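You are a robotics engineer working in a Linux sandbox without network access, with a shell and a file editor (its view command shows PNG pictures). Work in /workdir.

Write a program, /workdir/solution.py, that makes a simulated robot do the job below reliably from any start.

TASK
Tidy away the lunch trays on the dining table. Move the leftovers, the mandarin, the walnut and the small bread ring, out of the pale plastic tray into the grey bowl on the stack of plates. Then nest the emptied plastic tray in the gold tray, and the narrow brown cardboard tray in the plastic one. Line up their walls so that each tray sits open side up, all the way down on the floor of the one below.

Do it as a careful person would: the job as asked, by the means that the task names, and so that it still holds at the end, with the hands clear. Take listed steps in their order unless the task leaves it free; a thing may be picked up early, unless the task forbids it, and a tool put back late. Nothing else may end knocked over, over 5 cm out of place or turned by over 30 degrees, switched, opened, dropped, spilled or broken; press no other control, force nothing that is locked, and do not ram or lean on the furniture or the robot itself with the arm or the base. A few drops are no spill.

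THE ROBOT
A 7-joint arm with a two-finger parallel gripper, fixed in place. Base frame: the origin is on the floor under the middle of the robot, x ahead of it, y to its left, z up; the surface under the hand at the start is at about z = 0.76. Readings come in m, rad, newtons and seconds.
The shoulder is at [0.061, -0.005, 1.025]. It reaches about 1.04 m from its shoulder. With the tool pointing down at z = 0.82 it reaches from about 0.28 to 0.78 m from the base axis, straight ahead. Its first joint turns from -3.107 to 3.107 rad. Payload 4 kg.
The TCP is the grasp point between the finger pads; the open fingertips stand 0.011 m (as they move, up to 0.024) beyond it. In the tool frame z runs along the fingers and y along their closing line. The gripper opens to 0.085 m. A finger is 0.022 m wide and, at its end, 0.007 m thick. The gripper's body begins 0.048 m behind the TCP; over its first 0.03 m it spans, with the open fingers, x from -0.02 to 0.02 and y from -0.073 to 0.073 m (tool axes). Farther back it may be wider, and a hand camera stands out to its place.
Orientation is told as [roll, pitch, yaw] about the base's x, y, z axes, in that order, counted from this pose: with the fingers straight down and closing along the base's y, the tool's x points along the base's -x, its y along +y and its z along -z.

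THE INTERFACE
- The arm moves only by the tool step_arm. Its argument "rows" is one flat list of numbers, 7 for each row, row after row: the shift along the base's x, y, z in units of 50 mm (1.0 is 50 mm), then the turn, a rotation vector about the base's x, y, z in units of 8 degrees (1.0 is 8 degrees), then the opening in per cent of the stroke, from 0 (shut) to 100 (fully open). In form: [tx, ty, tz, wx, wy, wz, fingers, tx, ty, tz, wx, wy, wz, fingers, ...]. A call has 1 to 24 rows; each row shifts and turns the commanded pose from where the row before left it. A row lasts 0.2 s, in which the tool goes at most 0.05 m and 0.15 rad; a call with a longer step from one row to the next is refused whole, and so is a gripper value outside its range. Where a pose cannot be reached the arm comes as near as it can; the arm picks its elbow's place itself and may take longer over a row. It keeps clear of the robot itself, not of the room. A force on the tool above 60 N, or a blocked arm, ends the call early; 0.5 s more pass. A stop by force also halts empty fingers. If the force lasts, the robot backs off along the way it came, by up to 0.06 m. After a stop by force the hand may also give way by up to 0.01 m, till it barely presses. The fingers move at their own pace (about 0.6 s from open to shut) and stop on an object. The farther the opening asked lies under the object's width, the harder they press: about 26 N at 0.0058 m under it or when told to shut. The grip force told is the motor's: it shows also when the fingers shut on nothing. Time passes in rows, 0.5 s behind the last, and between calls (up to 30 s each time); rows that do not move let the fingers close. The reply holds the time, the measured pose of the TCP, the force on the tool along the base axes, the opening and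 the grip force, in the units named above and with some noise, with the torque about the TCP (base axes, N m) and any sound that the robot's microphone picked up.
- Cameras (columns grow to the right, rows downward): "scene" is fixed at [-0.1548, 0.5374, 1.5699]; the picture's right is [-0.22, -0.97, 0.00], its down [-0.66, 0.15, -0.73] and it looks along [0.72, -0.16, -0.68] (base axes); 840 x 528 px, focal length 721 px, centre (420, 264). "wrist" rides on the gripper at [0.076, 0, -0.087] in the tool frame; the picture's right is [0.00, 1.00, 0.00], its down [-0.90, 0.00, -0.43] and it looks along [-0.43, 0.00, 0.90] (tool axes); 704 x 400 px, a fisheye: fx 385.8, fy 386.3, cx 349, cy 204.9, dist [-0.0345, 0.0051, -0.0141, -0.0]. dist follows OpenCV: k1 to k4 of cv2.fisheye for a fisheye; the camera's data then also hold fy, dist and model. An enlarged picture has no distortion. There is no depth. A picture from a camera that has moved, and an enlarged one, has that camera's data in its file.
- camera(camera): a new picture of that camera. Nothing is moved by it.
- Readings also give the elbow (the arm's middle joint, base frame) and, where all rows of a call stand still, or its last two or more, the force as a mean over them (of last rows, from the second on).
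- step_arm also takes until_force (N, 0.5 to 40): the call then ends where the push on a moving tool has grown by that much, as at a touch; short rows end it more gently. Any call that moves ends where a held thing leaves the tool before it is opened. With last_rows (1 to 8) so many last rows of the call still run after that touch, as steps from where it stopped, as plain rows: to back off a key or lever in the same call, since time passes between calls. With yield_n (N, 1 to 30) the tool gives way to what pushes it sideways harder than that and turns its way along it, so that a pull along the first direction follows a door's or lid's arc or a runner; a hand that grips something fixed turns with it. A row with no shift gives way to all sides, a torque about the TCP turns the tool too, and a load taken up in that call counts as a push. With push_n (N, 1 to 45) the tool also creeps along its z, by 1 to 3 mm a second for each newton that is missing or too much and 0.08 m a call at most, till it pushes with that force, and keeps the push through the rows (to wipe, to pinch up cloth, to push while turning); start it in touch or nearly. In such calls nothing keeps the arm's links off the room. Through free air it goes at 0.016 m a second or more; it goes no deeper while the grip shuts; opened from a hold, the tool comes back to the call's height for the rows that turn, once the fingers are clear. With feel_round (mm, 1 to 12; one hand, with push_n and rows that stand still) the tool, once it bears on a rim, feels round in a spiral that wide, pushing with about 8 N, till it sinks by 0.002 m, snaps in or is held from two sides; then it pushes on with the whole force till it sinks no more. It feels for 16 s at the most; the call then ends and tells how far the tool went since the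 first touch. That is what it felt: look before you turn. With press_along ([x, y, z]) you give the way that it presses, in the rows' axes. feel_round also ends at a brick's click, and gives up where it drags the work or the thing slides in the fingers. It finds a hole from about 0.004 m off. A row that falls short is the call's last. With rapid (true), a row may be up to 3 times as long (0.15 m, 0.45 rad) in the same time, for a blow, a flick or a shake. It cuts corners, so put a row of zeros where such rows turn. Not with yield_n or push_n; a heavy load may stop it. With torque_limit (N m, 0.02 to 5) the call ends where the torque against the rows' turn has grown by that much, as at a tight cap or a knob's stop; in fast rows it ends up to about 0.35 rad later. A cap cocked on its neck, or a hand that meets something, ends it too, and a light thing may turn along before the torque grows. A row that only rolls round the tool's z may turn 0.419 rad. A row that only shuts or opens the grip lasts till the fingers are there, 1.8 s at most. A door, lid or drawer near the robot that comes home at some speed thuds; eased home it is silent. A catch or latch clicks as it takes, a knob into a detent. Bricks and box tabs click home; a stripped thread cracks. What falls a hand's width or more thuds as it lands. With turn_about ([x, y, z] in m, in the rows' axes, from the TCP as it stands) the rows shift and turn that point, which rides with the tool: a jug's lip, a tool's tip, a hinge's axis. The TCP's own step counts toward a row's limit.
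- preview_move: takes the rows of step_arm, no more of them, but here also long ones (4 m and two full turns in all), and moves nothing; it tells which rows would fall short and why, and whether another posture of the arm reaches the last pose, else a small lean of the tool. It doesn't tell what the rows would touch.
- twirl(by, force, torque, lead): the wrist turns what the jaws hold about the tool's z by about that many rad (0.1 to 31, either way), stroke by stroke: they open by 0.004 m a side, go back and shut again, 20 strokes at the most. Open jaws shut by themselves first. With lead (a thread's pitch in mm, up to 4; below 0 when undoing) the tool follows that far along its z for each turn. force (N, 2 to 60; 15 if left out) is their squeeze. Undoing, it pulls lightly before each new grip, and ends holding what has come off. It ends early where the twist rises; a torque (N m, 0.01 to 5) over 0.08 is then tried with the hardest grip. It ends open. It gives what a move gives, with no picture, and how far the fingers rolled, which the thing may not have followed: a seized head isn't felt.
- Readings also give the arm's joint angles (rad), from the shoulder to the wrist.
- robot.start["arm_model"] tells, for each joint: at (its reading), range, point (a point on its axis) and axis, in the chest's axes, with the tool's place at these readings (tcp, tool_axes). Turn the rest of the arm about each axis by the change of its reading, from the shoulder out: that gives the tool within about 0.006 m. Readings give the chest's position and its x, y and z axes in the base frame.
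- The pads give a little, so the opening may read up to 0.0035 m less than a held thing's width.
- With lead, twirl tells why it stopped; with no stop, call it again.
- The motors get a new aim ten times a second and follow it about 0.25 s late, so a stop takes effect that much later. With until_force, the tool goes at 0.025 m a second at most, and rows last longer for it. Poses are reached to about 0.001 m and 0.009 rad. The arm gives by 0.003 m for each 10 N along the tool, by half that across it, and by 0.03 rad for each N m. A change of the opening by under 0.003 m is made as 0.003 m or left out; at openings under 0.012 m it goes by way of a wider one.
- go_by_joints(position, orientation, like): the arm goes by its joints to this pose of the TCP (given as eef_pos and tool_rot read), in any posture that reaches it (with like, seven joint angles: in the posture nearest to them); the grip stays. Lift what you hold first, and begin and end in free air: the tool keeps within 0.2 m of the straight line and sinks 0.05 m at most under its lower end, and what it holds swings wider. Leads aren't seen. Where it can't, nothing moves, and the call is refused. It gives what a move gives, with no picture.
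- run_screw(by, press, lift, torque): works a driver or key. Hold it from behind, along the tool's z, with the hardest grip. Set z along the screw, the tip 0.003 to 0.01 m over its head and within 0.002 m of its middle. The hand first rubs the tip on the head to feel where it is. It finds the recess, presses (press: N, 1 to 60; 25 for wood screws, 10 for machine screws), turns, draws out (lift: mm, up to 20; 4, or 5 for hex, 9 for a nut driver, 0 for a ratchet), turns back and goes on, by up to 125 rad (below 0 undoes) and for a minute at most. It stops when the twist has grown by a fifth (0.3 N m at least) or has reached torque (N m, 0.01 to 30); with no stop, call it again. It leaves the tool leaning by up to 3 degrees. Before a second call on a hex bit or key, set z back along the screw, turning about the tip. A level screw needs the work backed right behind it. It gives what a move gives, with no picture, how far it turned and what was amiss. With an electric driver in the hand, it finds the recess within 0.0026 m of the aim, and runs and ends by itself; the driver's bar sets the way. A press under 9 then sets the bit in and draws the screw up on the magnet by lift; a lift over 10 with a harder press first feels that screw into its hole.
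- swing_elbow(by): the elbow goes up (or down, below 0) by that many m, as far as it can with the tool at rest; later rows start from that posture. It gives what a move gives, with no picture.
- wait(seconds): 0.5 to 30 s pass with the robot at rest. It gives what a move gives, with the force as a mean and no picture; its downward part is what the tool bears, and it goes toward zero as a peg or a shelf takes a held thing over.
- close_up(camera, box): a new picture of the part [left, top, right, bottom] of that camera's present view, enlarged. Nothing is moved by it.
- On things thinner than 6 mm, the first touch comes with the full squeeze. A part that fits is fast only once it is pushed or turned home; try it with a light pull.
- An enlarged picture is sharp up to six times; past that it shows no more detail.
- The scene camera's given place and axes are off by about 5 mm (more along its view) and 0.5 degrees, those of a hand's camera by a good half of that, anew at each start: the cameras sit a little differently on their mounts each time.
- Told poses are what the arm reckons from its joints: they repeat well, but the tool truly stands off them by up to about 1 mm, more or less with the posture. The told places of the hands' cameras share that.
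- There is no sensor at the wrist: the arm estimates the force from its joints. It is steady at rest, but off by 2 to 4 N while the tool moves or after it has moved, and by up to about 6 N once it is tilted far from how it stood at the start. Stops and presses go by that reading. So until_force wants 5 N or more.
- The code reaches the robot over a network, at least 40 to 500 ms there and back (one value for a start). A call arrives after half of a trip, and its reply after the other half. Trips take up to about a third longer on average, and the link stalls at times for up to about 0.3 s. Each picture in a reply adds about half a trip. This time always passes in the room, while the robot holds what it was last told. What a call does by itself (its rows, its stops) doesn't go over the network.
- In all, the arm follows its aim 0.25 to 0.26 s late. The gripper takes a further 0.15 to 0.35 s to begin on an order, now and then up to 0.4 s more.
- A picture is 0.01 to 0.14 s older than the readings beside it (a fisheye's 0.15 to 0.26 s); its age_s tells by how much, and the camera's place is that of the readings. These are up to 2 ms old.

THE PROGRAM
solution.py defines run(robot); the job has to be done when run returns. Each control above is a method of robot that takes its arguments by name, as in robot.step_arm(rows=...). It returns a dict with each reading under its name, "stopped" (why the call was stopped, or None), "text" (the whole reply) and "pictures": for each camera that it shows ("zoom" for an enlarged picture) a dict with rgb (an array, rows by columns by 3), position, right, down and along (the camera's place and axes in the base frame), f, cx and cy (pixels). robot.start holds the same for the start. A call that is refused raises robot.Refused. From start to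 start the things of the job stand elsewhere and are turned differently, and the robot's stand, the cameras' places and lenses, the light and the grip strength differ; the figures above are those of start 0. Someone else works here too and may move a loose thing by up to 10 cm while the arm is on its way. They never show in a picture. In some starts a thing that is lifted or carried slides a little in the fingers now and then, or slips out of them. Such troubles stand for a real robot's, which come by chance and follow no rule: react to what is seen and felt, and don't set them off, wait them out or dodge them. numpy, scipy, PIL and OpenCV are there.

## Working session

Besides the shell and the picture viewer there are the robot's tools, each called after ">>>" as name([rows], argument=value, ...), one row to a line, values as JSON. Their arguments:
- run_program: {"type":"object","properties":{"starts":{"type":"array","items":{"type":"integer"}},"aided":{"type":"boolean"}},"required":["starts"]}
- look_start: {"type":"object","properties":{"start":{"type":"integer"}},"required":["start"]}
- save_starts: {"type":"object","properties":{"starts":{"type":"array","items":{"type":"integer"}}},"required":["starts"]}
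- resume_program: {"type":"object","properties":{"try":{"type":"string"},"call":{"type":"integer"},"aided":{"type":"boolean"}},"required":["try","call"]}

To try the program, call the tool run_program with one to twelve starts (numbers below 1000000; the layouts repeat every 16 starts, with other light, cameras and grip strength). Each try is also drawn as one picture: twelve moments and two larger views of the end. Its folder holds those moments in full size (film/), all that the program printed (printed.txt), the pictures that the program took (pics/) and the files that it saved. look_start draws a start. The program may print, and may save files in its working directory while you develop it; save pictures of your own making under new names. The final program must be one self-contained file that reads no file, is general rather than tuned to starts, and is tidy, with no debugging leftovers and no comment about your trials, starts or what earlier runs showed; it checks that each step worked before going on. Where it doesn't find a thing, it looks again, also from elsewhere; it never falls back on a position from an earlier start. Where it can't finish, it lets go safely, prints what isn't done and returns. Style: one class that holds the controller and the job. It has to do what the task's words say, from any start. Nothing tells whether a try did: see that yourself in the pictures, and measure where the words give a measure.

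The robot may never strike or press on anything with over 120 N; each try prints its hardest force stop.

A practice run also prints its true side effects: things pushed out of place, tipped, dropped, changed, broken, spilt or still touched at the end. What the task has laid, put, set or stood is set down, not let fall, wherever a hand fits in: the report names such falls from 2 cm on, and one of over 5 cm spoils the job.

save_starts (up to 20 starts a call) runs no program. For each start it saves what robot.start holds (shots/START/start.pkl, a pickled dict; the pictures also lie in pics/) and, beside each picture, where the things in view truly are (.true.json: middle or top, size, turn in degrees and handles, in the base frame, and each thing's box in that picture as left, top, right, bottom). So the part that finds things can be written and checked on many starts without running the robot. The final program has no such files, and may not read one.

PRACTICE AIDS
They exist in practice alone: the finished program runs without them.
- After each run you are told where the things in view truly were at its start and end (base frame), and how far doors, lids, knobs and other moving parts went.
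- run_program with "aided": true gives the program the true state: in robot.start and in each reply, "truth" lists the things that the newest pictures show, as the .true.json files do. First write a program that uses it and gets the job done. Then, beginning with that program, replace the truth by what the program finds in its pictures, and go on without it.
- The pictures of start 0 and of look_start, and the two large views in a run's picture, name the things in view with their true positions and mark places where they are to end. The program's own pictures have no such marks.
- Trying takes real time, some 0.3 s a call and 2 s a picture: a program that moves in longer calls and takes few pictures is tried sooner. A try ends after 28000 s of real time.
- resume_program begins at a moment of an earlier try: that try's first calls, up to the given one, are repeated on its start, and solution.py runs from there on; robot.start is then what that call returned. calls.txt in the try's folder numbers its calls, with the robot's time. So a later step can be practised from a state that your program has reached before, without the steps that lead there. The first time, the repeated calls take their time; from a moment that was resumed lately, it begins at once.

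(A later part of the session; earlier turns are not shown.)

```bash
    (map, weight, band): the map's mean is taken where outline(x, y) lies within the band."""
    steps = np.arange(-round(size / top.cell), round(size / top.cell) + 1) * top.cell
    x, y = np.meshgrid(steps, steps)
    best, pose = SPOT_SCORE, None
    for angle in angles:
        out = outline(x * np.cos(angle) + y * np.sin(angle), y * np.cos(angle) - x * np.sin(angle))
        score = 0
        for values, weight, (low, high) in layers:
            band = ((out >= low) & (out <= high)).astype(np.float32)
            score = score + cv2.filter2D((values * top.seen).astype(np.float32), -1, weight * band / band.sum(),
                                         borderType=cv2.BORDER_CONSTANT)
        score = np.where(allowed, score, -1.0)
        peak = np.unravel_index(score.argmax(), score.shape)
        if score[peak] > best:
            best, pose = score[peak], frame(top.points[peak], turn(z=angle))
    return pose


# ---------------------------------------------------------------------------------------- the bowl

def spot_mat(view, centre, reach):
    """The rough pose of the bowl, from the dark round mat that its plates stand on, or None."""
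    top = top_view(view, (*centre[:2], TABLE_Z + 0.004), reach + MAT_RADIUS, 0.005)
    dark, plain = ramp(top.light, -0.4, -0.8), ramp(np.abs(top.warm), 0.6, 0.4)
    layers = [(np.minimum(dark, plain), 0.6, (-0.04, -0.005)), (np.minimum(-dark, plain), 0.4, (0.005, 0.03))]
    pose = match(top, layers, lambda x, y: np.hypot(x, y) - MAT_RADIUS, MAT_RADIUS + 0.03)
    return None if pose is None else levelled(pose, BOWL.rim_z)


def spot_bowl(view, centre, reach):
    """The pose of the bowl, from the light line of its rim, or None."""
    top = top_view(view, (*centre[:2], BOWL.rim_z), reach + BOWL.radius + 0.01, 0.001)
    rim = ramp(ndimage.maximum_filter(ridges(top, 0.002), 3), 0.0, 0.2)
    layers = [(rim, 0.5, (-0.001, 0.001)), (rim, -0.5, (-0.012, -0.005))]
    return match(top, layers, lambda x, y: np.hypot(x, y) - BOWL.radius, BOWL.radius + 0.002,
                 allowed=np.linalg.norm(top.points[..., :2] - centre[:2], axis=-1) <= reach)


# ---------------------------------------------------------------------------------------- the leftovers

def leftover_colour(top, item):
    """How well each place has the leftover's colour, from -1 to 1."""
    tests = {MANDARIN: [(top.warm, 0.6, 0.9), (top.red, 0.34, 0.46)],
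             WALNUT: [(top.warm, 0.20, 0.45), (top.red, 0.10, 0.20), (top.red, 0.52, 0.40), (top.yellow, 0.28, 0.16)],
             RING: [(top.warm, 0.30, 0.60), (top.red, 0.52, 0.40), (top.yellow, 0.06, 0.18), (top.yellow, 0.60, 0.45)]}
    return np.min([ramp(*test) for test in tests[item]], axis=0)


def spot_leftover(view, item, centre, reach):
    """The pose of a leftover that lies at about the height of centre, or None."""
    radius = (item.length + item.width) / 4
    top = top_view(view, centre, reach + radius + 0.012, 0.002)
    colour = leftover_colour(top, item)
    spill = np.maximum(colour, 0)
    layers = [(colour, 1.0, (-0.009 if item is RING else -radius, -0.003)), (spill, -1.0, (0.005, 0.012))]
    if item is RING:
        layers.append((spill, -1.0, (-radius, 0.005 - radius)))
    allowed = np.linalg.norm(top.points - centre, axis=-1) <= reach
    for _ in range(10):
        rough = match(top, layers, lambda x, y: np.hypot(x, y) - radius, radius + 0.012, allowed=allowed)
        if rough is None:
            break
        pose = outline_leftover(view, item, rough)
        if pose is not None:
            return pose
        allowed &= np.linalg.norm(top.points - rough[:3, 3], axis=-1) > radius
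    return None


def outline_leftover(view, item, pose):
    """The pose from the leftover's outline, with y the way in which it is narrowest; None where no outline
    of its size is seen."""
    radius = (item.length + item.width) / 4
    flattening = np.array([1, 1, item.height / 2 / radius])
    angles = np.radians(range(0, 360, 5))
    waves = np.array([np.ones_like(angles), *(wave(k * angles) for k in (1, 2, 3) for wave in (np.cos, np.sin))]).T
    spokes = waves[:, 1:3]
    stiffness = np.array([0.1, 0.1, 0.1, 1, 1, 2, 2] if item is WALNUT else [0.1, 0.1, 0.1, 6, 6, 9, 9])
    radii = np.arange(0.6 * radius, radius + 0.012, 0.00025)
    for _ in range(3):
        centre = pose[:3, 3]
        facing = Rotation.align_vectors([(view.pose[:3, 3] - centre) / flattening], [(0, 0, 1)])[0].as_matrix()
        axes = facing.T[:2] * flattening
        rgb, seen = sample(view, centre + radii[:, None] * (spokes @ axes)[:, None])
        fall = -ndimage.gaussian_filter1d(np.log((rgb[..., 0] + 0.06) / (rgb[..., 2] + 0.06)), 3.0, order=1)
        fall *= ndimage.minimum_filter1d(seen, 17)
        found, weights = radii[fall.argmax(1)], np.clip(fall.max(1) / 0.025, 0, 1) ** 2
        shape = least_squares(lambda c: np.r_[weights * (radius + waves @ c - found), stiffness * c], np.zeros(7),
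                              loss="soft_l1", f_scale=0.001).x
        pose = along_sight(view, frame(centre + shape[1:3] @ axes), centre[2])
    outline = radius + waves @ shape
    borne_out = (np.abs(outline - found) < 0.0015) & (weights > 0.5)
    if borne_out.mean() < 0.5 or abs(shape[0]) > 0.25 * radius:
        return None
    widths = np.ptp((outline[:, None] * spokes) @ spokes.T, axis=0)
    return pose @ frame(rotation=turn(z=angles[widths.argmin()] - np.pi / 2))


# ---------------------------------------------------------------------------------------- the trays

def spot_tray(view, tray, centre, reach):
    """The rough pose of a tray whose rim lies at the height of centre, or None."""
    sunk = 0.0 if tray is PLASTIC else tray.height / 2
    size = np.hypot(tray.length, tray.width) / 2 + 0.02
    top = top_view(view, np.subtract(centre, (0, 0, sunk)), reach + size, 0.002 if reach < 0.3 else 0.003)
    pale = np.minimum(ramp(top.warm, 0.40, 0.20), ramp(top.light, -1.1, -0.7))
    if tray is PLASTIC:
        rim = ramp(ridges(top, 0.005), -0.07, 0.07)
        layers = [(rim, 0.45, (-WALL, 0)), (rim, -0.25, (-0.012, -0.007)), (pale, 0.3, (-0.05, 0))]
    else:
        hue = ramp(top.yellow, 0.1, 0.3) if tray is GOLD else ramp(top.yellow, 0.4, 0.2)
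        layers = [(np.minimum(ramp(top.warm, 0.3, 0.5), hue), 0.6, (-0.009, -0.001)), (pale, 0.4, (0.007, 0.018))]
    pose = match(top, layers, lambda x, y: outside_outline(tray, x, y), size, np.radians(range(-90, 90, 3)))
    return None if pose is None else raised(pose, sunk)


def rim_edges(view, tray, pose, reach):
    """Points on the edges of a tray that the view shows, their outward normals, and how strongly the
    picture answers at each offset along the normal (1 is a clear edge)."""
    eye = carried(np.linalg.inv(pose), view.pose[:3, 3])
    half = np.array([tray.length, tray.width]) / 2
    edges = []
    for axis, side in product((0, 1), (-1, 1)):
        normal, along = side * np.eye(3)[axis], np.eye(3)[1 - axis]
        lines = [(0.0003, -0.0003 if eye @ normal < half[axis] else WALL - tray.height, 1)]
        if tray is PLASTIC:
            lines.append((WALL - 0.0003, -0.0003, -1))
        stretch = half[1 - axis] - CORNER - 0.003
        for (inset, height, falling), place in product(lines, np.linspace(-stretch, stretch, round(stretch / 0.0025))):
            edges.append([*(normal * (half[axis] - inset) + along * place + (0, 0, height)), *normal, *along, falling])
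    points, normals, alongs, falling = np.split(np.array(edges), (3, 6, 9), axis=1)
    offsets = np.arange(-reach - 0.002, reach + 0.00201, 0.00025)
    across = points[:, None] + offsets[:, None] * normals[:, None]
    rgb, seen = zip(*(sample(view, carried(pose, across + shift * alongs[:, None]))
                      for shift in np.linspace(-0.002, 0.002, 5)))
    red, _, blue = np.moveaxis(np.mean(rgb, 0), -1, 0)
    seen = ndimage.minimum_filter1d(np.all(seen, 0), 13)
    value = np.log(np.maximum(blue, 0.3)) / 0.05 if tray is PLASTIC else (red - blue) / 0.08
    answer = -7.0 * falling * ndimage.gaussian_filter1d(value, 2.0, order=1) * seen
    shown = seen[:, len(offsets) // 2]
    return points[shown], normals[shown], offsets[8:-8], answer[shown, 8:-8]


def slide_onto_edges(view, tray, pose):
    """The pose shifted and turned a little in its own plane to where most edges answer."""
    points, normals, offsets, answer = rim_edges(view, tray, pose, 0.020)
    answer = ndimage.gaussian_filter1d(np.tanh(np.maximum(answer, 0) / 2), 2.0)
    shifts = np.arange(-0.012, 0.0121, 0.001)
    moves = grid(shifts, shifts, np.radians(np.arange(-5, 5.1, 0.5)))
    levers = np.c_[normals[:, :2], np.cross(points, normals)[:, 2]]
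    columns = np.clip(np.round((moves @ levers.T - offsets[0]) / 0.00025).astype(int), 0, len(offsets) - 1)
    x, y, angle = moves[answer[np.arange(len(points)), columns].sum(1).argmax()]
    return pose @ frame((x, y, 0), turn(z=angle))


def sight_edges(view, tray, pose, reach):
    """The strongest answer near each edge point, as a ray in the camera's frame."""
    points, normals, offsets, answer = rim_edges(view, tray, pose, reach)
    peak = answer.argmax(1)
    strength = answer.max(1) * ((peak > 0) & (peak < len(offsets) - 1))
    rays = carried(np.linalg.inv(view.pose) @ pose, points + offsets[peak, None] * normals)
    return SimpleNamespace(points=points, normals=normals, rays=rays, weight=np.clip(strength - 0.5, 0, 1))


def edge_misses(sights, camera, pose):
    """How far each sighted edge lies from the model's, in the tray's plane."""
    local = np.linalg.inv(pose) @ camera
    rays = sights.rays @ local[:3, :3].T
    hits = local[:3, 3] + rays * ((sights.points[:, 2] - local[2, 3]) / rays[:, 2])[:, None]
    return ((hits - sights.points) * sights.normals).sum(1)


def fit_tray(views, tray, guess, spread, mount_spread=(0,) * 6):
    """Fit a tray's edges to the views. The spreads say how far the six coordinates of the tray and of the
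    camera's mount may be off; 0 holds one fixed. The count tells how many edge points the pictures bear
    out; it is 0 unless both the long and the short walls have their share."""
    scale = np.array([*spread, *mount_spread])
    free, state = scale > 0, np.zeros(12)

    def unpack(values):
        state[free] = values * scale[free]
        return guess @ nudge(state[:6]), nudge(state[6:])

    def misses(values):
        pose, mount = unpack(values)
        return np.concatenate([edge_misses(s, view.pose @ mount, pose) for s, view in zip(sights, views)])

    def residuals(values):
        scaled = misses(values) / (reach / 4)
        return np.r_[weights * np.sign(scaled) * np.sqrt(np.log1p(scaled ** 2)) * 0.5, values]

    values = np.zeros(free.sum())
    for reach in (0.007, 0.004, 0.0025, 0.0015):
        pose, mount = unpack(values)
        sights = [sight_edges(altered(view, pose=view.pose @ mount), tray, pose, reach) for view in views]
        weights = np.concatenate([s.weight for s in sights])
        values = least_squares(residuals, values, max_nfev=30).x
    borne_out = (np.abs(misses(values)) < 0.0013) & (weights > 0.2)
    at_ends = np.concatenate([s.normals[:, 0] != 0 for s in sights])
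    support = min(borne_out[walls].sum() / max(walls.sum(), 9) for walls in (at_ends, ~at_ends))
    pose, mount = unpack(values)
    return SimpleNamespace(pose=pose, mount=mount, support=support, count=borne_out.sum() * (support >= tray.support))


def measure_tray(view, tray, guess):
    """The fit of a tray that may lie flat like the level guess, or else be propped on another one's rim."""
    flat = fit_tray([view], tray, slide_onto_edges(view, tray, guess), (0.02, 0.02, 0.001, 0, 0, 0.1))
    best = flat
    for rise, along, across in ((0.018, 0, 0), (0.01, 1, 0), (0.01, -1, 0), (0.01, 0, 1), (0.01, 0, -1)):
        slant = frame(rotation=turn(x=across * 0.02 / tray.width, y=along * 0.02 / tray.length))
        start = slide_onto_edges(view, tray, along_sight(view, guess, guess[2, 3] + rise) @ slant)
        fit = fit_tray([view], tray, start, (0.02, 0.02, 0.006, 0.08, 0.06, 0.1))
        if fit.count > max(1.15 * flat.count, best.count) and fit.pose[2, 3] > guess[2, 3] + 0.005:
            best = fit
    return best


def fit_held_tray(view, tray, guess):
    """The fit of a pinched tray, which may have slid or swung between the pads."""
    spread = (0.01, 0.002, 0.005, 0.04, 0.1, 0.01)
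    best = steady = fit_tray([view], tray, guess, spread)
    for along, drop, swing in product((-0.008, 0, 0.008), (0, 0.006), (-0.12, 0, 0.12)):
        fit = fit_tray([view], tray, guess @ frame((along, 0, -drop), turn(y=swing)), spread)
        if fit.count > max(1.15 * steady.count, best.count):
            best = fit
    return best


class LunchTrays:
    """The arm's controller, what it knows of the table, and the job.

    A step that goes wrong raises RuntimeError and is tried again; a thing that is nowhere to be seen
    raises LookupError.
    """

    def __init__(self, robot):
        self.robot = robot
        self.state = robot.start
        self.opening = STROKE
        self.mount = np.eye(4)      # correction of the hand camera's told place
        self.places = {}            # the pose of each thing as last seen
        self.held = None            # the thing in the jaws
        self.in_hand = None         # its pose in the tool frame
        model = robot.start["arm_model"]
        shoulder, elbow, wrist = np.array(model["point"])[[1, 3, 5]]
        self.shoulder = np.array(robot.start["chest position"]) + shoulder
        self.upper_arm, self.forearm = np.linalg.norm(elbow - shoulder), np.linalg.norm(wrist - elbow)
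        self.hand = np.linalg.norm(np.array(model["tcp"]) - wrist)
        self.near, self.far = (abs(self.upper_arm + self.forearm * np.exp(1j * bend)) for bend in (2.45, 0.35))

    # ------------------------------------------------------------------------------------ reach

    def tool(self):
        return frame(self.state["eef_pos"], Rotation.from_euler("xyz", self.state["tool_rot"]).as_matrix() @ TOLD_ZERO)

    def wrist(self, pose):
        return pose[:3, 3] - self.hand * pose[:3, 2]

    def azimuth(self, point):
        return np.arctan2(point[1] - self.shoulder[1], point[0] - self.shoulder[0])

    def twist(self, pose):
        return wrap(heading(pose) - self.azimuth(self.wrist(pose)))

    def excess(self, pose):
        """How far the wrist would be beyond its comfortable reach; negative if too near."""
        span = np.linalg.norm(self.wrist(pose) - self.shoulder)
        return span - np.clip(span, self.near, self.far)

    def within_reach(self, pose, slack=0.0):
        """The pose shifted level towards or away from the robot until the arm reaches it."""
        arm, excess = self.wrist(pose) - self.shoulder, self.excess(pose)
        shift = (excess - np.clip(excess, -slack, slack)) * arm[:2] * np.linalg.norm(arm) / (arm[:2] @ arm[:2])
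        return frame((*-shift, 0)) @ pose

    def aimed(self, point, head, local, headroom=0.0):
        """The tool pose with that heading that has the point at local in its frame. It leans as little as
        lets the arm reach it, and the headroom above it too."""
        azimuth = self.azimuth(point)
        for lean in sorted(np.arange(-0.5, 0.7, 0.02), key=abs):
            rotation = turn(lean * np.sin(azimuth), -lean * np.cos(azimuth)) @ turn(z=head) @ DOWN
            pose = frame(point - rotation @ local, rotation)
            if self.excess(pose) == 0 and self.excess(raised(pose, headroom)) == 0:
                return pose
        raise RuntimeError("the place is out of reach")

    def awkwardness(self, pose):
        """A cost for the wrist's twist: beyond its limit, or far from the present one."""
        twist = self.twist(pose)
        return max(abs(twist) - MAX_TWIST, 0) + 0.0005 * abs(twist - self.twist(self.tool()))

    # ------------------------------------------------------------------------------------ moving

    def unfold(self):
        """Bring the arm into the elbow-up posture that all later moves start from."""
        azimuth = self.azimuth(self.tool()[:3, 3])
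        twist = np.clip(self.state["joint angles"][6], -2.3, 2.3)
        pose = self.station(azimuth, twist)
        arm = self.wrist(pose) - self.shoulder
        bend = np.arccos((arm @ arm - self.upper_arm ** 2 - self.forearm ** 2) / (2 * self.upper_arm * self.forearm))
        lean = np.arctan2(np.hypot(*arm[:2]), arm[2]) - np.angle(self.upper_arm + self.forearm * np.exp(1j * bend))
        self.state = self.robot.go_by_joints(
            position=pose[:3, 3].tolist(),
            orientation=Rotation.from_matrix(pose[:3, :3] @ TOLD_ZERO).as_euler("xyz").tolist(),
            like=np.array([azimuth, lean, 0, bend, 0, np.pi - lean - bend, twist]).tolist())

    def station(self, azimuth, twist):
        """A tool pose high above the table."""
        position = self.shoulder[:2] + 0.45 * np.array([np.cos(azimuth), np.sin(azimuth)])
        return frame((*position, SWEEP_Z), turn(z=azimuth + twist) @ DOWN)

    def route(self, goal, step, floor):
        """Poses from here to the goal that take the TCP, or the held thing, along a straight line, no lower
        than floor(point). The wrist never turns through its limit."""
        pivot = self.in_hand[:3, 3] if self.held else np.zeros(3)

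        def coordinates(pose):
            point, head = carried(pose, pivot), self.azimuth(self.wrist(pose)) + self.twist(pose)
            return np.array([*point, head - self.azimuth(point), *rotvec(turn(z=-head) @ pose[:3, :3] @ DOWN)])

        def between(share):
            point, (twist,), lean = np.split(first + share * (last - first), (3, 4))
            point[2] = point[2] if floor is None else floor(point)
            rotation = turn(z=self.azimuth(point) + twist) @ turn(*lean) @ DOWN
            return self.within_reach(frame(point - rotation @ pivot, rotation), slack)

        start = self.tool()
        first, last = coordinates(start), coordinates(goal)
        slack = max(abs(self.excess(start)), abs(self.excess(goal)))
        for count in range(1, 200):
            shares = np.arange(1, count) / count
            path = [*map(between, shares - 0.08 * np.sin(2 * np.pi * shares)), goal]
            if all(close(a, b, step, min(0.145, 6 * step)) for a, b in zip([start, *path], path)):
                return path
        raise RuntimeError("there is no smooth way there")

    def follow(self, path, **options):
        """Run through the poses, one a row, and see that what is held stays so. False after a stop."""
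        for first in range(0, len(path), 24):
            poses = [self.tool(), *path[first:first + 24]]
            rows = [[*(b[:3, 3] - a[:3, 3]) / 0.05, *rotvec(b[:3, :3] @ a[:3, :3].T) / np.radians(8),
                     100 * self.opening / STROKE] for a, b in zip(poses, poses[1:])]
            self.state = self.robot.step_arm(rows=np.ravel(rows).tolist(), **options)
            self.check_hold()
            if self.state["stopped"]:
                return False
        return True

    def move(self, goal, step=0.04, floor=None):
        """Go to a pose through free air."""
        for _ in range(3):
            if self.follow(self.route(goal, step, floor)):
                if close(self.tool(), goal, 0.008, 0.04):
                    return
            elif "left the tool" not in self.state["stopped"]:
                break
        raise RuntimeError("the arm did not get where it was sent")

    def feel(self, goal, step=0.003):
        """Go slowly to a pose, or until something is touched. Returns how much higher the tool has ended."""
        for _ in range(3):
            if self.follow(self.route(goal, step, None), until_force=TOUCH) or "left the tool" not in self.state["stopped"]:
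                break
        return self.tool()[2, 3] - goal[2, 3]

    def rise(self, height=CLEAR_Z):
        """Take the empty hand up, open it and bring a sagging elbow back to the top."""
        tool = self.tool()
        if tool[2, 3] < height - 0.01:
            self.move(self.within_reach(raised(tool, height - tool[2, 3])))
        self.opening = STROKE
        if abs(self.state["joint angles"][2]) > 0.4:
            with suppress(self.robot.Refused):
                self.state = self.robot.swing_elbow(by=0.2)

    # ------------------------------------------------------------------------------------ holding

    def grip(self, opening):
        """Set the jaws. Returns how far something holds them open beyond that."""
        self.opening = opening
        self.follow([self.tool()])
        return self.state["finger_gap"] - opening

    def take(self, thing):
        self.held, self.in_hand = thing, np.linalg.inv(self.tool()) @ self.places.pop(thing)

    def held_pose(self):
        return self.tool() @ self.in_hand

    def underside(self):
        return carried(self.held_pose(), body_points(self.held))[:, 2].min()

    def holding_at(self, pose):
        """The tool pose that brings the held thing to this pose."""
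        return pose @ np.linalg.inv(self.in_hand)

    def part(self):
        """Note that the held thing now rests below the hand."""
        thing, pose = self.held, self.held_pose()
        self.places[thing], self.held = levelled(pose, self.resting_height(thing, pose)), None
        return thing

    def check_hold(self):
        if self.held and self.state["finger_gap"] < self.opening + 0.0012:
            raise RuntimeError(f"the {self.part().name} slipped out of the fingers")

    def release(self, retreat):
        """Open the jaws just enough and draw them straight up."""
        thing = self.part()
        self.grip(0.012 if thing in TRAYS else self.state["finger_gap"] + 0.009)
        self.move(raised(self.tool(), retreat), 0.012)

    def let_go(self):
        """Set down what is held, and take the hand clear."""
        with suppress(RuntimeError, self.robot.Refused):
            if self.held:
                self.feel(raised(self.tool(), TABLE_Z - self.underside()), 0.004)
                self.release(0.04)
        with suppress(RuntimeError, self.robot.Refused):
            self.rise()

    # ------------------------------------------------------------------------------------ finding

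    def look(self):
        picture = self.robot.camera(camera="wrist")["pictures"]["wrist"]
        return hide_fingers(make_view(picture, self.mount), self.tool(), self.state["finger_gap"])

    def look_at(self, pose, twist, height=0.17):
        point = pose[:3, 3]
        self.rise()
        self.move(self.aimed(point, self.azimuth(point) + np.clip(twist, -2.4, 2.4), (-0.025, 0, height)))
        return self.look()

    def resting_height(self, thing, pose):
        """The height of a thing's pose if it rests at this place."""
        if thing is BOWL:
            return BOWL.rim_z
        if thing in LEFTOVERS:
            holders = {other: place for other, place in self.places.items() if other not in LEFTOVERS}
            around = pose[:3, 3] + 0.007 * grid((-1, 0, 1), (-1, 0, 1), (0,))
            return np.median(ground(holders, around)) + thing.height / 2
        below = BELOW.get(thing)
        if below in self.places and distance(pose, self.places[below]) < 0.03:
            return self.resting_height(below, self.places[below]) - below.height + WALL + thing.height
        return TABLE_Z + thing.height

    def spot(self, view, thing, reach=0.8):
        """The rough pose of a thing anywhere on the table before the robot, or None."""
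        centre = np.array([0.5, 0.1, TABLE_Z])
        if thing is BOWL:
            return spot_mat(view, centre, reach)
        if thing in TRAYS:
            return spot_tray(view, thing, centre + (0, 0, thing.height), reach - 0.1)
        return spot_leftover(view, thing, centre + (0, 0, 0.008 + thing.height / 2), reach)

    def measure(self, view, thing, guess, reach):
        """The pose of a thing within reach of the guess, from a near view, or None."""
        guess = levelled(guess, self.resting_height(thing, guess))
        if thing is BOWL:
            return spot_bowl(view, guess[:3, 3], reach)
        if thing in LEFTOVERS:
            pose = spot_leftover(view, thing, guess[:3, 3], reach)
            return None if pose is None else along_sight(view, pose, self.resting_height(thing, pose))
        guesses, spotted = [guess], spot_tray(view, thing, guess[:3, 3], reach)
        if spotted is not None and not (distance(spotted, guess) < 0.008
                                        and abs(np.sin(heading(spotted) - heading(guess))) < 0.06):
            guesses.append(along_sight(view, spotted, self.resting_height(thing, spotted)))
        best = max((measure_tray(view, thing, start) for start in guesses), key=lambda fit: fit.count)
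        return best.pose if best.count else None

    def guesses(self, thing):
        """Where to look for a thing: where it was, where it belongs, where the scene camera shows it, and
        where a sweep of the hand camera shows it."""
        yield self.places.pop(thing, None)
        if thing in LEFTOVERS:
            yield from (self.places.get(holder) for holder in (BOWL, PLASTIC))
        yield self.spot(self.scene(), thing)
        middle = np.mean([self.azimuth(pose[:3, 3]) for pose in self.places.values()] or [0.0])
        for offset in (0.0, 0.45, 0.9, -0.45, -0.9):
            self.rise(SWEEP_Z)
            self.move(self.station(np.clip(middle + offset, -1.3, 1.3), np.copysign(1.6, self.twist(self.tool()))))
            yield self.spot(self.look(), thing)
            yield self.spot(self.scene(), thing)

    def scene(self):
        return make_view(self.robot.camera(camera="scene")["pictures"]["scene"])

    def find(self, thing):
        """Measure a thing from close above, searching for it if need be. Returns the view that shows it."""
        tried = []
        for guess in self.guesses(thing):
            if guess is None or any(close(guess, other, 0.02, 0.2) for other in tried):
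                continue
            tried.append(guess)
            twist, misses = self.twist(self.tool()), 0
            for _ in range(4):
                if misses == 2 or not 0.15 < distance(guess, frame(self.shoulder)) < 0.92:
                    break
                view = self.look_at(levelled(guess, self.resting_height(thing, guess)), twist)
                pose = self.measure(view, thing, guess, 0.14)
                if pose is None:
                    twist, misses = twist - np.copysign(2.2, twist), misses + 1
                elif distance(pose, guess) > 0.04:
                    guess = pose
                else:
                    self.places[thing] = pose
                    return view
        raise LookupError(f"the {thing.name} is nowhere to be seen")

    def confirm(self, thing, view):
        """Measure again a thing that should still be where it was."""
        known = self.places[thing]
        if thing in TRAYS:
            fit = fit_tray([view], thing, known, (0.005, 0.005, 0.001, 0, 0, 0.03))
            pose = fit.pose if fit.count else None
        else:
            pose = self.measure(view, thing, known, 0.012)
        if pose is None or distance(pose, known) > 0.01:
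            raise RuntimeError(f"the {thing.name} is not where it was")
        self.places[thing] = pose

    def get_ready(self):
        """Get a first idea of the table, and calibrate the hand camera on three views of the cardboard tray."""
        scene = self.scene()
        spotted = {thing: self.spot(scene, thing) for thing in (*TRAYS, BOWL) if thing not in self.places}
        self.places.update({thing: pose for thing, pose in spotted.items() if pose is not None})
        self.unfold()
        views = [self.find(CARDBOARD)]
        pose, twist = self.places[CARDBOARD], self.twist(self.tool())
        way = -np.copysign(1.6, twist)
        for share, height in ((1, 0.12), (2, 0.17)) if abs(twist) > 0.8 else ((-1, 0.12), (1, 0.17)):
            views.append(self.look_at(pose, twist + share * way, height))
        fit = fit_tray(views, CARDBOARD, levelled(pose, self.resting_height(CARDBOARD, pose)),
                       (0.02, 0.02, 0, 0, 0, 0.1), (0.004, 0.004, 0.004, 0.008, 0.008, 0.008))
        if not all(fit_tray([altered(view, pose=view.pose @ fit.mount)], CARDBOARD, fit.pose, (0.001,) * 6).count
                   for view in views):
            raise RuntimeError("the views of the cardboard tray do not agree")
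        self.mount, self.places[CARDBOARD] = self.mount @ fit.mount, fit.pose
        return True

    # ------------------------------------------------------------------------------------ the leftovers

    def lies_in(self, item, holder):
        if item not in self.places or holder not in self.places:
            return False
        x, y, _ = carried(np.linalg.inv(self.places[holder]), self.places[item][:3, 3])
        return np.hypot(x, y) < 0.06 if holder is BOWL else outside_outline(holder, x, y) < 0

    def survey(self, holder, wanted):
        """Measure the bowl or the plastic tray and the leftovers in it; search on if the wanted one isn't there."""
        view = self.find(holder)
        seen = {item: self.measure(view, item, self.places[holder], 0.06 if holder is BOWL else 0.11)
                for item in LEFTOVERS}
        self.places.update({item: pose for item, pose in seen.items() if pose is not None})
        if seen[wanted] is None:
            self.find(wanted)

    def plan_grasp(self, item, head):
        """The tool pose and the opening with which the fingers get lowest around a leftover, closing across
        that heading or nearly so."""
        others = {thing: pose for thing, pose in self.places.items() if thing is not item}
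        tips = self.places[item][:3, 3] - (0, 0, min(0.009, item.height / 2 - 0.002))
        square = self.aimed(tips, head, (0, 0, tip_reach(item.width)), 0.055)
        options = []
        for angle, shift, room in product(np.radians(range(0, 360, 10)), (0, -0.003, 0.003, -0.006, 0.006), (0.014, 0.008)):
            width = np.hypot(item.width * np.cos(angle), item.length * np.sin(angle))
            pose = square @ frame(rotation=turn(z=angle)) @ frame((shift, 0, 0))
            points = carried(pose, hand_points(width, width + room))
            rises = [max(overlap(others, points, margin) + 0.002, 0) for margin in (0.001, 0.0025, 0.004)]
            askew = abs(wrap(angle * item.symmetry)) / item.symmetry
            cost = (3 * rises[0] + rises[1] + 0.5 * rises[2] + abs(pose[2, 1]) * width + 0.03 * askew + 0.4 * abs(shift)
                    - 0.4 * room + self.awkwardness(pose) - 0.001 * abs(self.twist(pose)))
            options.append((cost, raised(pose, rises[0]), width + room))
        return min(options, key=lambda option: option[0])[1:]

    def reach_down(self, pose):
        self.move(raised(pose, 0.025), 0.015)
        if self.feel(pose, 0.004) > 0.003:
            self.move(raised(self.tool(), 0.03), 0.015)
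            raise RuntimeError("the fingers met something on their way down")

    def squeeze(self, item):
        """Close on a leftover until the jaws press it steadily. The brittle ring gets one narrow try only."""
        first = item.width - item.squeeze
        openings = [first] if item is RING else np.arange(first, 0.6 * item.width, -0.0035)
        return any(self.grip(opening) > 0.0018 for opening in openings)

    def pick_leftover(self, item):
        """The ring is six-sided to the touch, and its width is sure only across the corners: the hand turns
        until it feels them."""
        for offset in np.radians((0, 20, 40, 10, 30, 50) if item is RING else (0,)):
            head = heading(self.places[PLASTIC if item is RING else item]) + offset
            grasp, self.opening = self.plan_grasp(item, head)
            if self.tool()[2, 3] > grasp[2, 3] + 0.12:
                self.move(self.within_reach(raised(grasp, 0.11)))
            self.move(raised(grasp, 0.055))
            self.confirm(item, self.look())
            grasp, opening = self.plan_grasp(item, head)
            self.opening = opening
            self.reach_down(grasp)
            if self.squeeze(item):
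                return self.take(item)
            self.grip(opening)
            self.move(raised(grasp, 0.055), 0.015)
        raise RuntimeError(f"the fingers found no hold on the {item.name}")

    def plan_release(self):
        """The tool pose that sets the held leftover down lowest in the bowl, with room to open the fingers."""
        bowl, gap, body = self.places[BOWL], self.state["finger_gap"], body_points(self.held)
        hand, options = hand_points(gap, gap + 0.009), []
        for radius, bearing in product((0.016, 0.026, 0.034, 0.042), np.radians(range(0, 360, 30))):
            spot = carried(bowl, (radius * np.cos(bearing), radius * np.sin(bearing), -0.05))
            square = self.aimed(spot, bearing, self.in_hand[:3, 3], 0.08)
            for angle in np.radians(range(0, 360, 30)):
                pose = square @ frame(rotation=turn(z=angle))
                resting = overlap(self.places, carried(pose @ self.in_hand, body), 0.001)
                rise = max(resting, overlap(self.places, carried(pose, hand), 0.004)) + 0.002
                options.append((2 * rise - resting + self.awkwardness(pose), raised(pose, rise)))
        return min(options, key=lambda option: option[0])[1]

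    def put_in_bowl(self):
        """Carry the held leftover low to the bowl, over its rim and down onto its floor."""
        item, bowl = self.held, self.places[BOWL]

        def floor(point):
            from_bowl = np.linalg.norm(point[:2] - bowl[:2, 3])
            return np.interp(from_bowl, (0.135, 0.2), (BOWL.rim_z + 0.016, CARRY_Z)) + item.height / 2

        def carrying(tool):
            point = carried(tool, self.in_hand[:3, 3])
            return raised(tool, floor(point) - point[2])

        release = self.plan_release()
        self.move(carrying(self.tool()), 0.012)
        self.move(carrying(release), 0.035, floor)
        self.confirm(BOWL, hide(self.look(), self.held_pose(), body_points(item)))
        release = frame(self.places[BOWL][:3, 3] - bowl[:3, 3]) @ release
        self.move(raised(release, 0.025), 0.015)
        self.feel(release)
        self.release(carrying(release)[2, 3] - self.tool()[2, 3])

    def clear_leftover(self, item):
        if BOWL not in self.places or not any(other in self.places for other in LEFTOVERS):
            self.find(BOWL)
        self.survey(BOWL if self.lies_in(item, BOWL) else PLASTIC, item)
        if not self.lies_in(item, BOWL):
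            self.pick_leftover(item)
            self.put_in_bowl()
            self.survey(BOWL, item)
        return self.lies_in(item, BOWL)

    # ------------------------------------------------------------------------------------ the trays

    def seat(self, tray, half_turn=0):
        """The pose of a tray that sits on the floor of the one below."""
        below = self.places[BELOW[tray]]
        return levelled(below, self.resting_height(tray, below)) @ frame(rotation=turn(z=half_turn * np.pi))

    def is_nested(self, tray):
        """Whether the tray lies flat at its seat's height, with all its corners inside the one below."""
        pose, seat = self.places[tray], self.seat(tray)
        corners = grid((-1, 1), (-1, 1), (0,)) * (tray.length / 2 - CORNER, tray.width / 2 - CORNER, 0)
        x, y, z = carried(np.linalg.inv(seat) @ pose, corners).T
        return (outside_outline(BELOW[tray], x, y) + CORNER + WALL).max() < 0.003 and np.abs(z).max() < 0.005

    def plan_pinch(self, tray):
        """A pinch on a long wall that the arm reaches both where the tray is and at its seat: the tool's pose
        in the tray's frame, the opening, and whether the seat is to be taken half a turn round."""
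        pose, options = self.places[tray], []
        for side, end, lean, opening in product((-1, 1), (-1, 1), np.arange(-3, 4) * 0.1, (0.026, 0.013)):
            rotation = turn(z=0 if end > 0 else np.pi) @ turn(y=lean) @ DOWN
            tips = (end * (tray.length / 2 - PINCH_FROM_END), side * (tray.width - WALL) / 2, 0.011 * abs(lean) - 0.0145)
            pinch = frame(tips - rotation[:, 2] * tip_reach(WALL), rotation)
            rise = max(overlap(self.places, carried(pose @ pinch, hand_points(opening)), 0.002) + 0.001, 0)
            for half_turn in (0, 1):
                start, goal = pose @ pinch, self.seat(tray, half_turn) @ pinch
                strain = sum(abs(self.excess(raised(tool, height))) for tool in (start, goal) for height in (0, 0.05))
                stretch = sum(np.linalg.norm(self.wrist(tool) - self.shoulder) for tool in (start, goal))
                cost = (strain + 2 * rise + 0.01 * abs(lean) - 0.2 * opening + 0.002 * stretch
                        + 0.2 * (self.awkwardness(start) + max(abs(self.twist(goal)) - MAX_TWIST, 0))
                        + 0.0004 * abs(self.twist(goal) - self.twist(start)))
                options.append((cost, raised(pinch, rise), opening, half_turn))
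        return min(options, key=lambda option: option[0])[1:]

    def pick_tray(self, tray, pinch, opening):
        self.opening = opening
        self.move(raised(self.places[tray] @ pinch, 0.055))
        self.confirm(tray, self.look())
        self.reach_down(self.places[tray] @ pinch)
        if not 0.002 < self.grip(0.0) < 0.007:
            self.grip(opening)
            raise RuntimeError(f"the fingers missed the wall of the {tray.name}")
        self.take(tray)
        self.move(raised(self.tool(), max(CARRY_Z - self.underside(), 0.03)), 0.01)

    def sight_held_tray(self):
        """Measure how the tray lies in the fingers. Returns the view of what is around it."""
        view = self.look()
        fit = fit_held_tray(view, self.held, self.held_pose())
        if not fit.count:
            raise RuntimeError(f"the {self.held.name} hangs askew in the fingers")
        self.in_hand = np.linalg.inv(self.tool()) @ fit.pose
        return hide(view, fit.pose, body_points(self.held) * 1.01)

    def lower_into_seat(self, half_turn):
        """Bring the held tray down onto the floor of the one below. False if it gets caught on the way."""
        tray, below = self.held, BELOW[self.held]
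        end, side = np.sign(np.linalg.inv(self.in_hand)[:2, 3])
        play = (below.length - tray.length) / 2 - WALL
        finger_room = max(0.0125 - (below.width - tray.width) / 2 + WALL, 0)
        edge = frame((end * tray.length / 2, 0, -tray.height))

        def tool_for(back, height, slant=0.0):
            """With the lower edge of the end under the camera that far back from its place and above it."""
            shift = frame((-end * back, -side * finger_room, height), turn(y=end * slant))
            return self.holding_at(self.seat(tray, half_turn) @ edge @ shift @ np.linalg.inv(edge))

        self.move(tool_for(max(0.005 - play, 0), CARRY_Z - TABLE_Z - WALL), 0.025)
        self.confirm(below, self.sight_held_tray())
        if play > 0.004:
            self.move(tool_for(0, 0.024), 0.008)
        else:
            # A tight fit: dip one end in, slide it against the end wall, and the other end is sure to clear.
            self.move(tool_for(0.004, 0.027, 0.06), 0.008)
            if self.feel(tool_for(0.004, 0.014, 0.06)) > 0.003:
                return False
            self.move(tool_for(-play - 0.002, 0.014, 0.06), 0.0025)
            self.move(tool_for(-play - 0.0025, 0.012), 0.0025)
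        self.feel(tool_for(0 if play > 0.004 else -play - 0.001, -0.002), 0.0025)
        self.sight_held_tray()
        heights = carried(self.held_pose(), body_points(tray)[1::2])[:, 2] - self.seat(tray)[2, 3]
        return heights.mean() < 0.006 and heights.max() < 0.012

    def put_in_tray(self, half_turn):
        """Seat the held tray, or else take it back to where it came from."""
        home = self.held_pose()
        try:
            for _ in range(3):
                self.sight_held_tray()
                if self.lower_into_seat(half_turn):
                    return self.release(0.04)
                self.move(raised(self.tool(), max(CARRY_Z - self.underside(), 0.01)), 0.01)
            raise RuntimeError(f"the {self.held.name} does not go all the way down")
        except RuntimeError:
            if self.held:
                self.move(raised(self.tool(), max(CARRY_Z - self.underside(), 0)), 0.01)
                self.move(self.holding_at(levelled(home, home[2, 3])), 0.025)
            raise

    def nest(self, tray):
        self.find(BELOW[tray])
        self.find(tray)
        if not self.is_nested(tray):
            pinch, opening, half_turn = self.plan_pinch(tray)
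            self.pick_tray(tray, pinch, opening)
            self.put_in_tray(half_turn)
            self.find(BELOW[tray])
            self.find(tray)
        return self.is_nested(tray)

    # ------------------------------------------------------------------------------------ the job

    def attempt(self, step, *things):
        """Repeat a step until it has worked."""
        for _ in range(ATTEMPTS):
            try:
                if step(*things):
                    return True
            except LookupError as trouble:
                print(f"Giving up on this step: {trouble}.")
                self.let_go()
                return False
            except (RuntimeError, self.robot.Refused) as trouble:
                print(f"Starting this step again: {trouble}.")
                self.let_go()
        return False

    def tidy(self):
        """Go through the job, leaving alone what is seen to be done. Returns what is not done."""
        undone = [f"the {item.name} is not in the bowl" for item in LEFTOVERS
                  if not self.attempt(self.clear_leftover, item)]
        blocked = any(self.lies_in(item, PLASTIC) for item in LEFTOVERS)
        for tray, below in BELOW.items():
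            blocked = blocked or not self.attempt(self.nest, tray)
            if blocked:
                undone.append(f"the {tray.name} is not nested in the {below.name}")
        return undone

    def run(self):
        if self.attempt(self.get_ready):
            self.tidy()
            undone = self.tidy()
        else:
            undone = ["nothing was moved, as the hand camera could not be calibrated"]
        self.let_go()
        print("Not done: " + "; ".join(undone) + "." if undone else "The leftovers are in the bowl and the trays are nested.")


def run(robot):
    LunchTrays(robot).run()
E
cat > dev/wrap.py <<'E'


# ======== dev wrapper
import pickle, time as _time
np.set_printoptions(precision=4,suppress=True,linewidth=220)
LOG=[]; DEPTH=[0]
def _f(P): return 'None' if P is None else '[%.4f %.4f %.4f h%.1f t%.1f]'%(*P[:3,3],np.degrees(heading(P)),np.degrees(np.arccos(min(1,abs(P[2,2])))))
class Dev(LunchTrays):
    def follow(s,path,**o):
        try: return super().follow(path,**o)
        finally:
            r=s.state; E=s.tool(); T=path[-1]
            print('   mv t=%.1f n%d'%(r['t'],len(path)),_f(T),'e',np.round((E[:3,3]-T[:3,3])*1e3,1),'tw %.2f q3 %.2f q7 %.2f'%(s.twist(E),r['joint angles'][2],r['joint angles'][6]),'F',r['ft_force'],'ask %.1f gap %.1f/%.1f'%(s.opening*1e3,r['finger_gap']*1e3,r['gripper_force']),(r['stopped'] or '')[:70],[l for l in r['text'].split('\n') if 'sound' in l or 'hear' in l] or '')
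    def look(s):
        rep=s.robot.camera(camera='wrist')
        LOG.append(('look',{**{k:v for k,v in s.state.items() if k not in('pictures','truth')},'mount':s.mount,'places':{k.name:v for k,v in s.places.items()},'held':s.held and s.held.name,'in_hand':s.in_hand},rep)); print('   look',len(LOG)-1)
        return hide_fingers(make_view(rep['pictures']['wrist'], s.mount), s.tool(), s.state["finger_gap"])
    def measure(s,view,thing,guess,reach):
        P=super().measure(view,thing,guess,reach); print('   measure',thing.name,_f(P)); return P
    def confirm(s,thing,view):
        super().confirm(thing,view); print('   confirm',thing.name,_f(s.places[thing]))
    def sight_held_tray(s):
        a=s.in_hand; v=super().sight_held_tray(); d=np.linalg.inv(a)@s.in_hand
        print('   held',_f(s.held_pose()),'slid',np.round(d[:3,3]*1e3,1),np.round(np.degrees(rotvec(d[:3,:3])),1)); return v
    def attempt(s,step,*things):
        print('STEP',step.__name__,*[t.name for t in things],'t=%.1f'%s.state['t']); ok=super().attempt(step,*things)
        if not things: print('   mount',np.round(s.mount[:3,3]*1e3,1),np.round(rotvec(s.mount[:3,:3])*1e3,1))
        return ok
_mt=measure_tray
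def measure_tray(view,tray,guess):
    f=_mt(view,tray,guess); print('     fit',tray.name,_f(f.pose),'%.2f %d'%(f.support,f.count)); return f
def run(robot):
    try: Dev(robot).run()
    finally: pickle.dump(LOG,open('log.pkl','wb')); print(' '*3000)
E
cat src/main.py dev/wrap.py > solution.py; python3 -c "
import solution"; awk 'length>120{print FILENAME": "FNR" "length}' src/main.py; wc -l src/main.py
```

```text
src/main.py: 158 123
src/main.py: 615 124
src/main.py: 818 124
src/main.py: 925 121
src/main.py: 1049 126
1053 src/main.py
```

>>> run_program(starts=[0])

```text
start 0: the program ran to its end; ended at 253 s after 152 calls; force stops 0; side effects: none; picture: runs/016_start0/film.png
truly, at the start (base frame, m): mandarin middle [0.58, 0.44, 0.785], turned -135.0 degrees; laid bowl top [0.373, 0.643, 0.778], turned -135.0 degrees; walnut middle [0.633, 0.323, 0.777], turned -135.0 degrees; hard bread ring middle [0.608, 0.382, 0.769], turned -135.0 degrees; fridge egg tray middle [0.608, 0.382, 0.772], turned -135.0 degrees; key tray top [0.747, 0.187, 0.764], turned -55.0 degrees; egg tray middle [0.378, 0.219, 0.771], turned -111.0 degrees; fridge egg tray top [0.608, 0.382, 0.764], turned -135.0 degrees; key tray middle [0.747, 0.187, 0.77], turned -55.0 degrees
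truly, at the end (base frame, m): mandarin middle [0.381, 0.627, 0.799], turned -106.0 degrees; laid bowl top [0.372, 0.643, 0.778], turned -135.0 degrees; walnut middle [0.36, 0.672, 0.791], turned -38.0 degrees; hard bread ring middle [0.354, 0.675, 0.808], turned -154.0 degrees; fridge egg tray middle [0.745, 0.191, 0.777], turned -145.0 degrees; key tray top [0.744, 0.185, 0.764], turned -55.0 degrees; egg tray middle [0.746, 0.19, 0.779], turned -54.0 degrees; fridge egg tray top [0.745, 0.191, 0.768], turned -145.0 degrees; key tray middle [0.744, 0.185, 0.77], turned -55.0 degrees; pleated napkin middle [0.788, 0.513, 0.829], turned -82.0 degrees; pleated napkin middle [0.741, 0.524, 0.829], turned -127.0 degrees; pleated napkin middle [0.829, 0.537, 0.829], turned -37.0 degrees; reed diffuser middle [0.913, 0.502, 0.885], turned -135.0 degrees; pleated napkin middle [0.718, 0.566, 0.829], turned -172.0 degrees; napkin stand middle [0.779, 0.574, 0.857], turned -127.0 degrees; pleated napkin middle [0.84, 0.583, 0.829], turned 8.0 degrees
```

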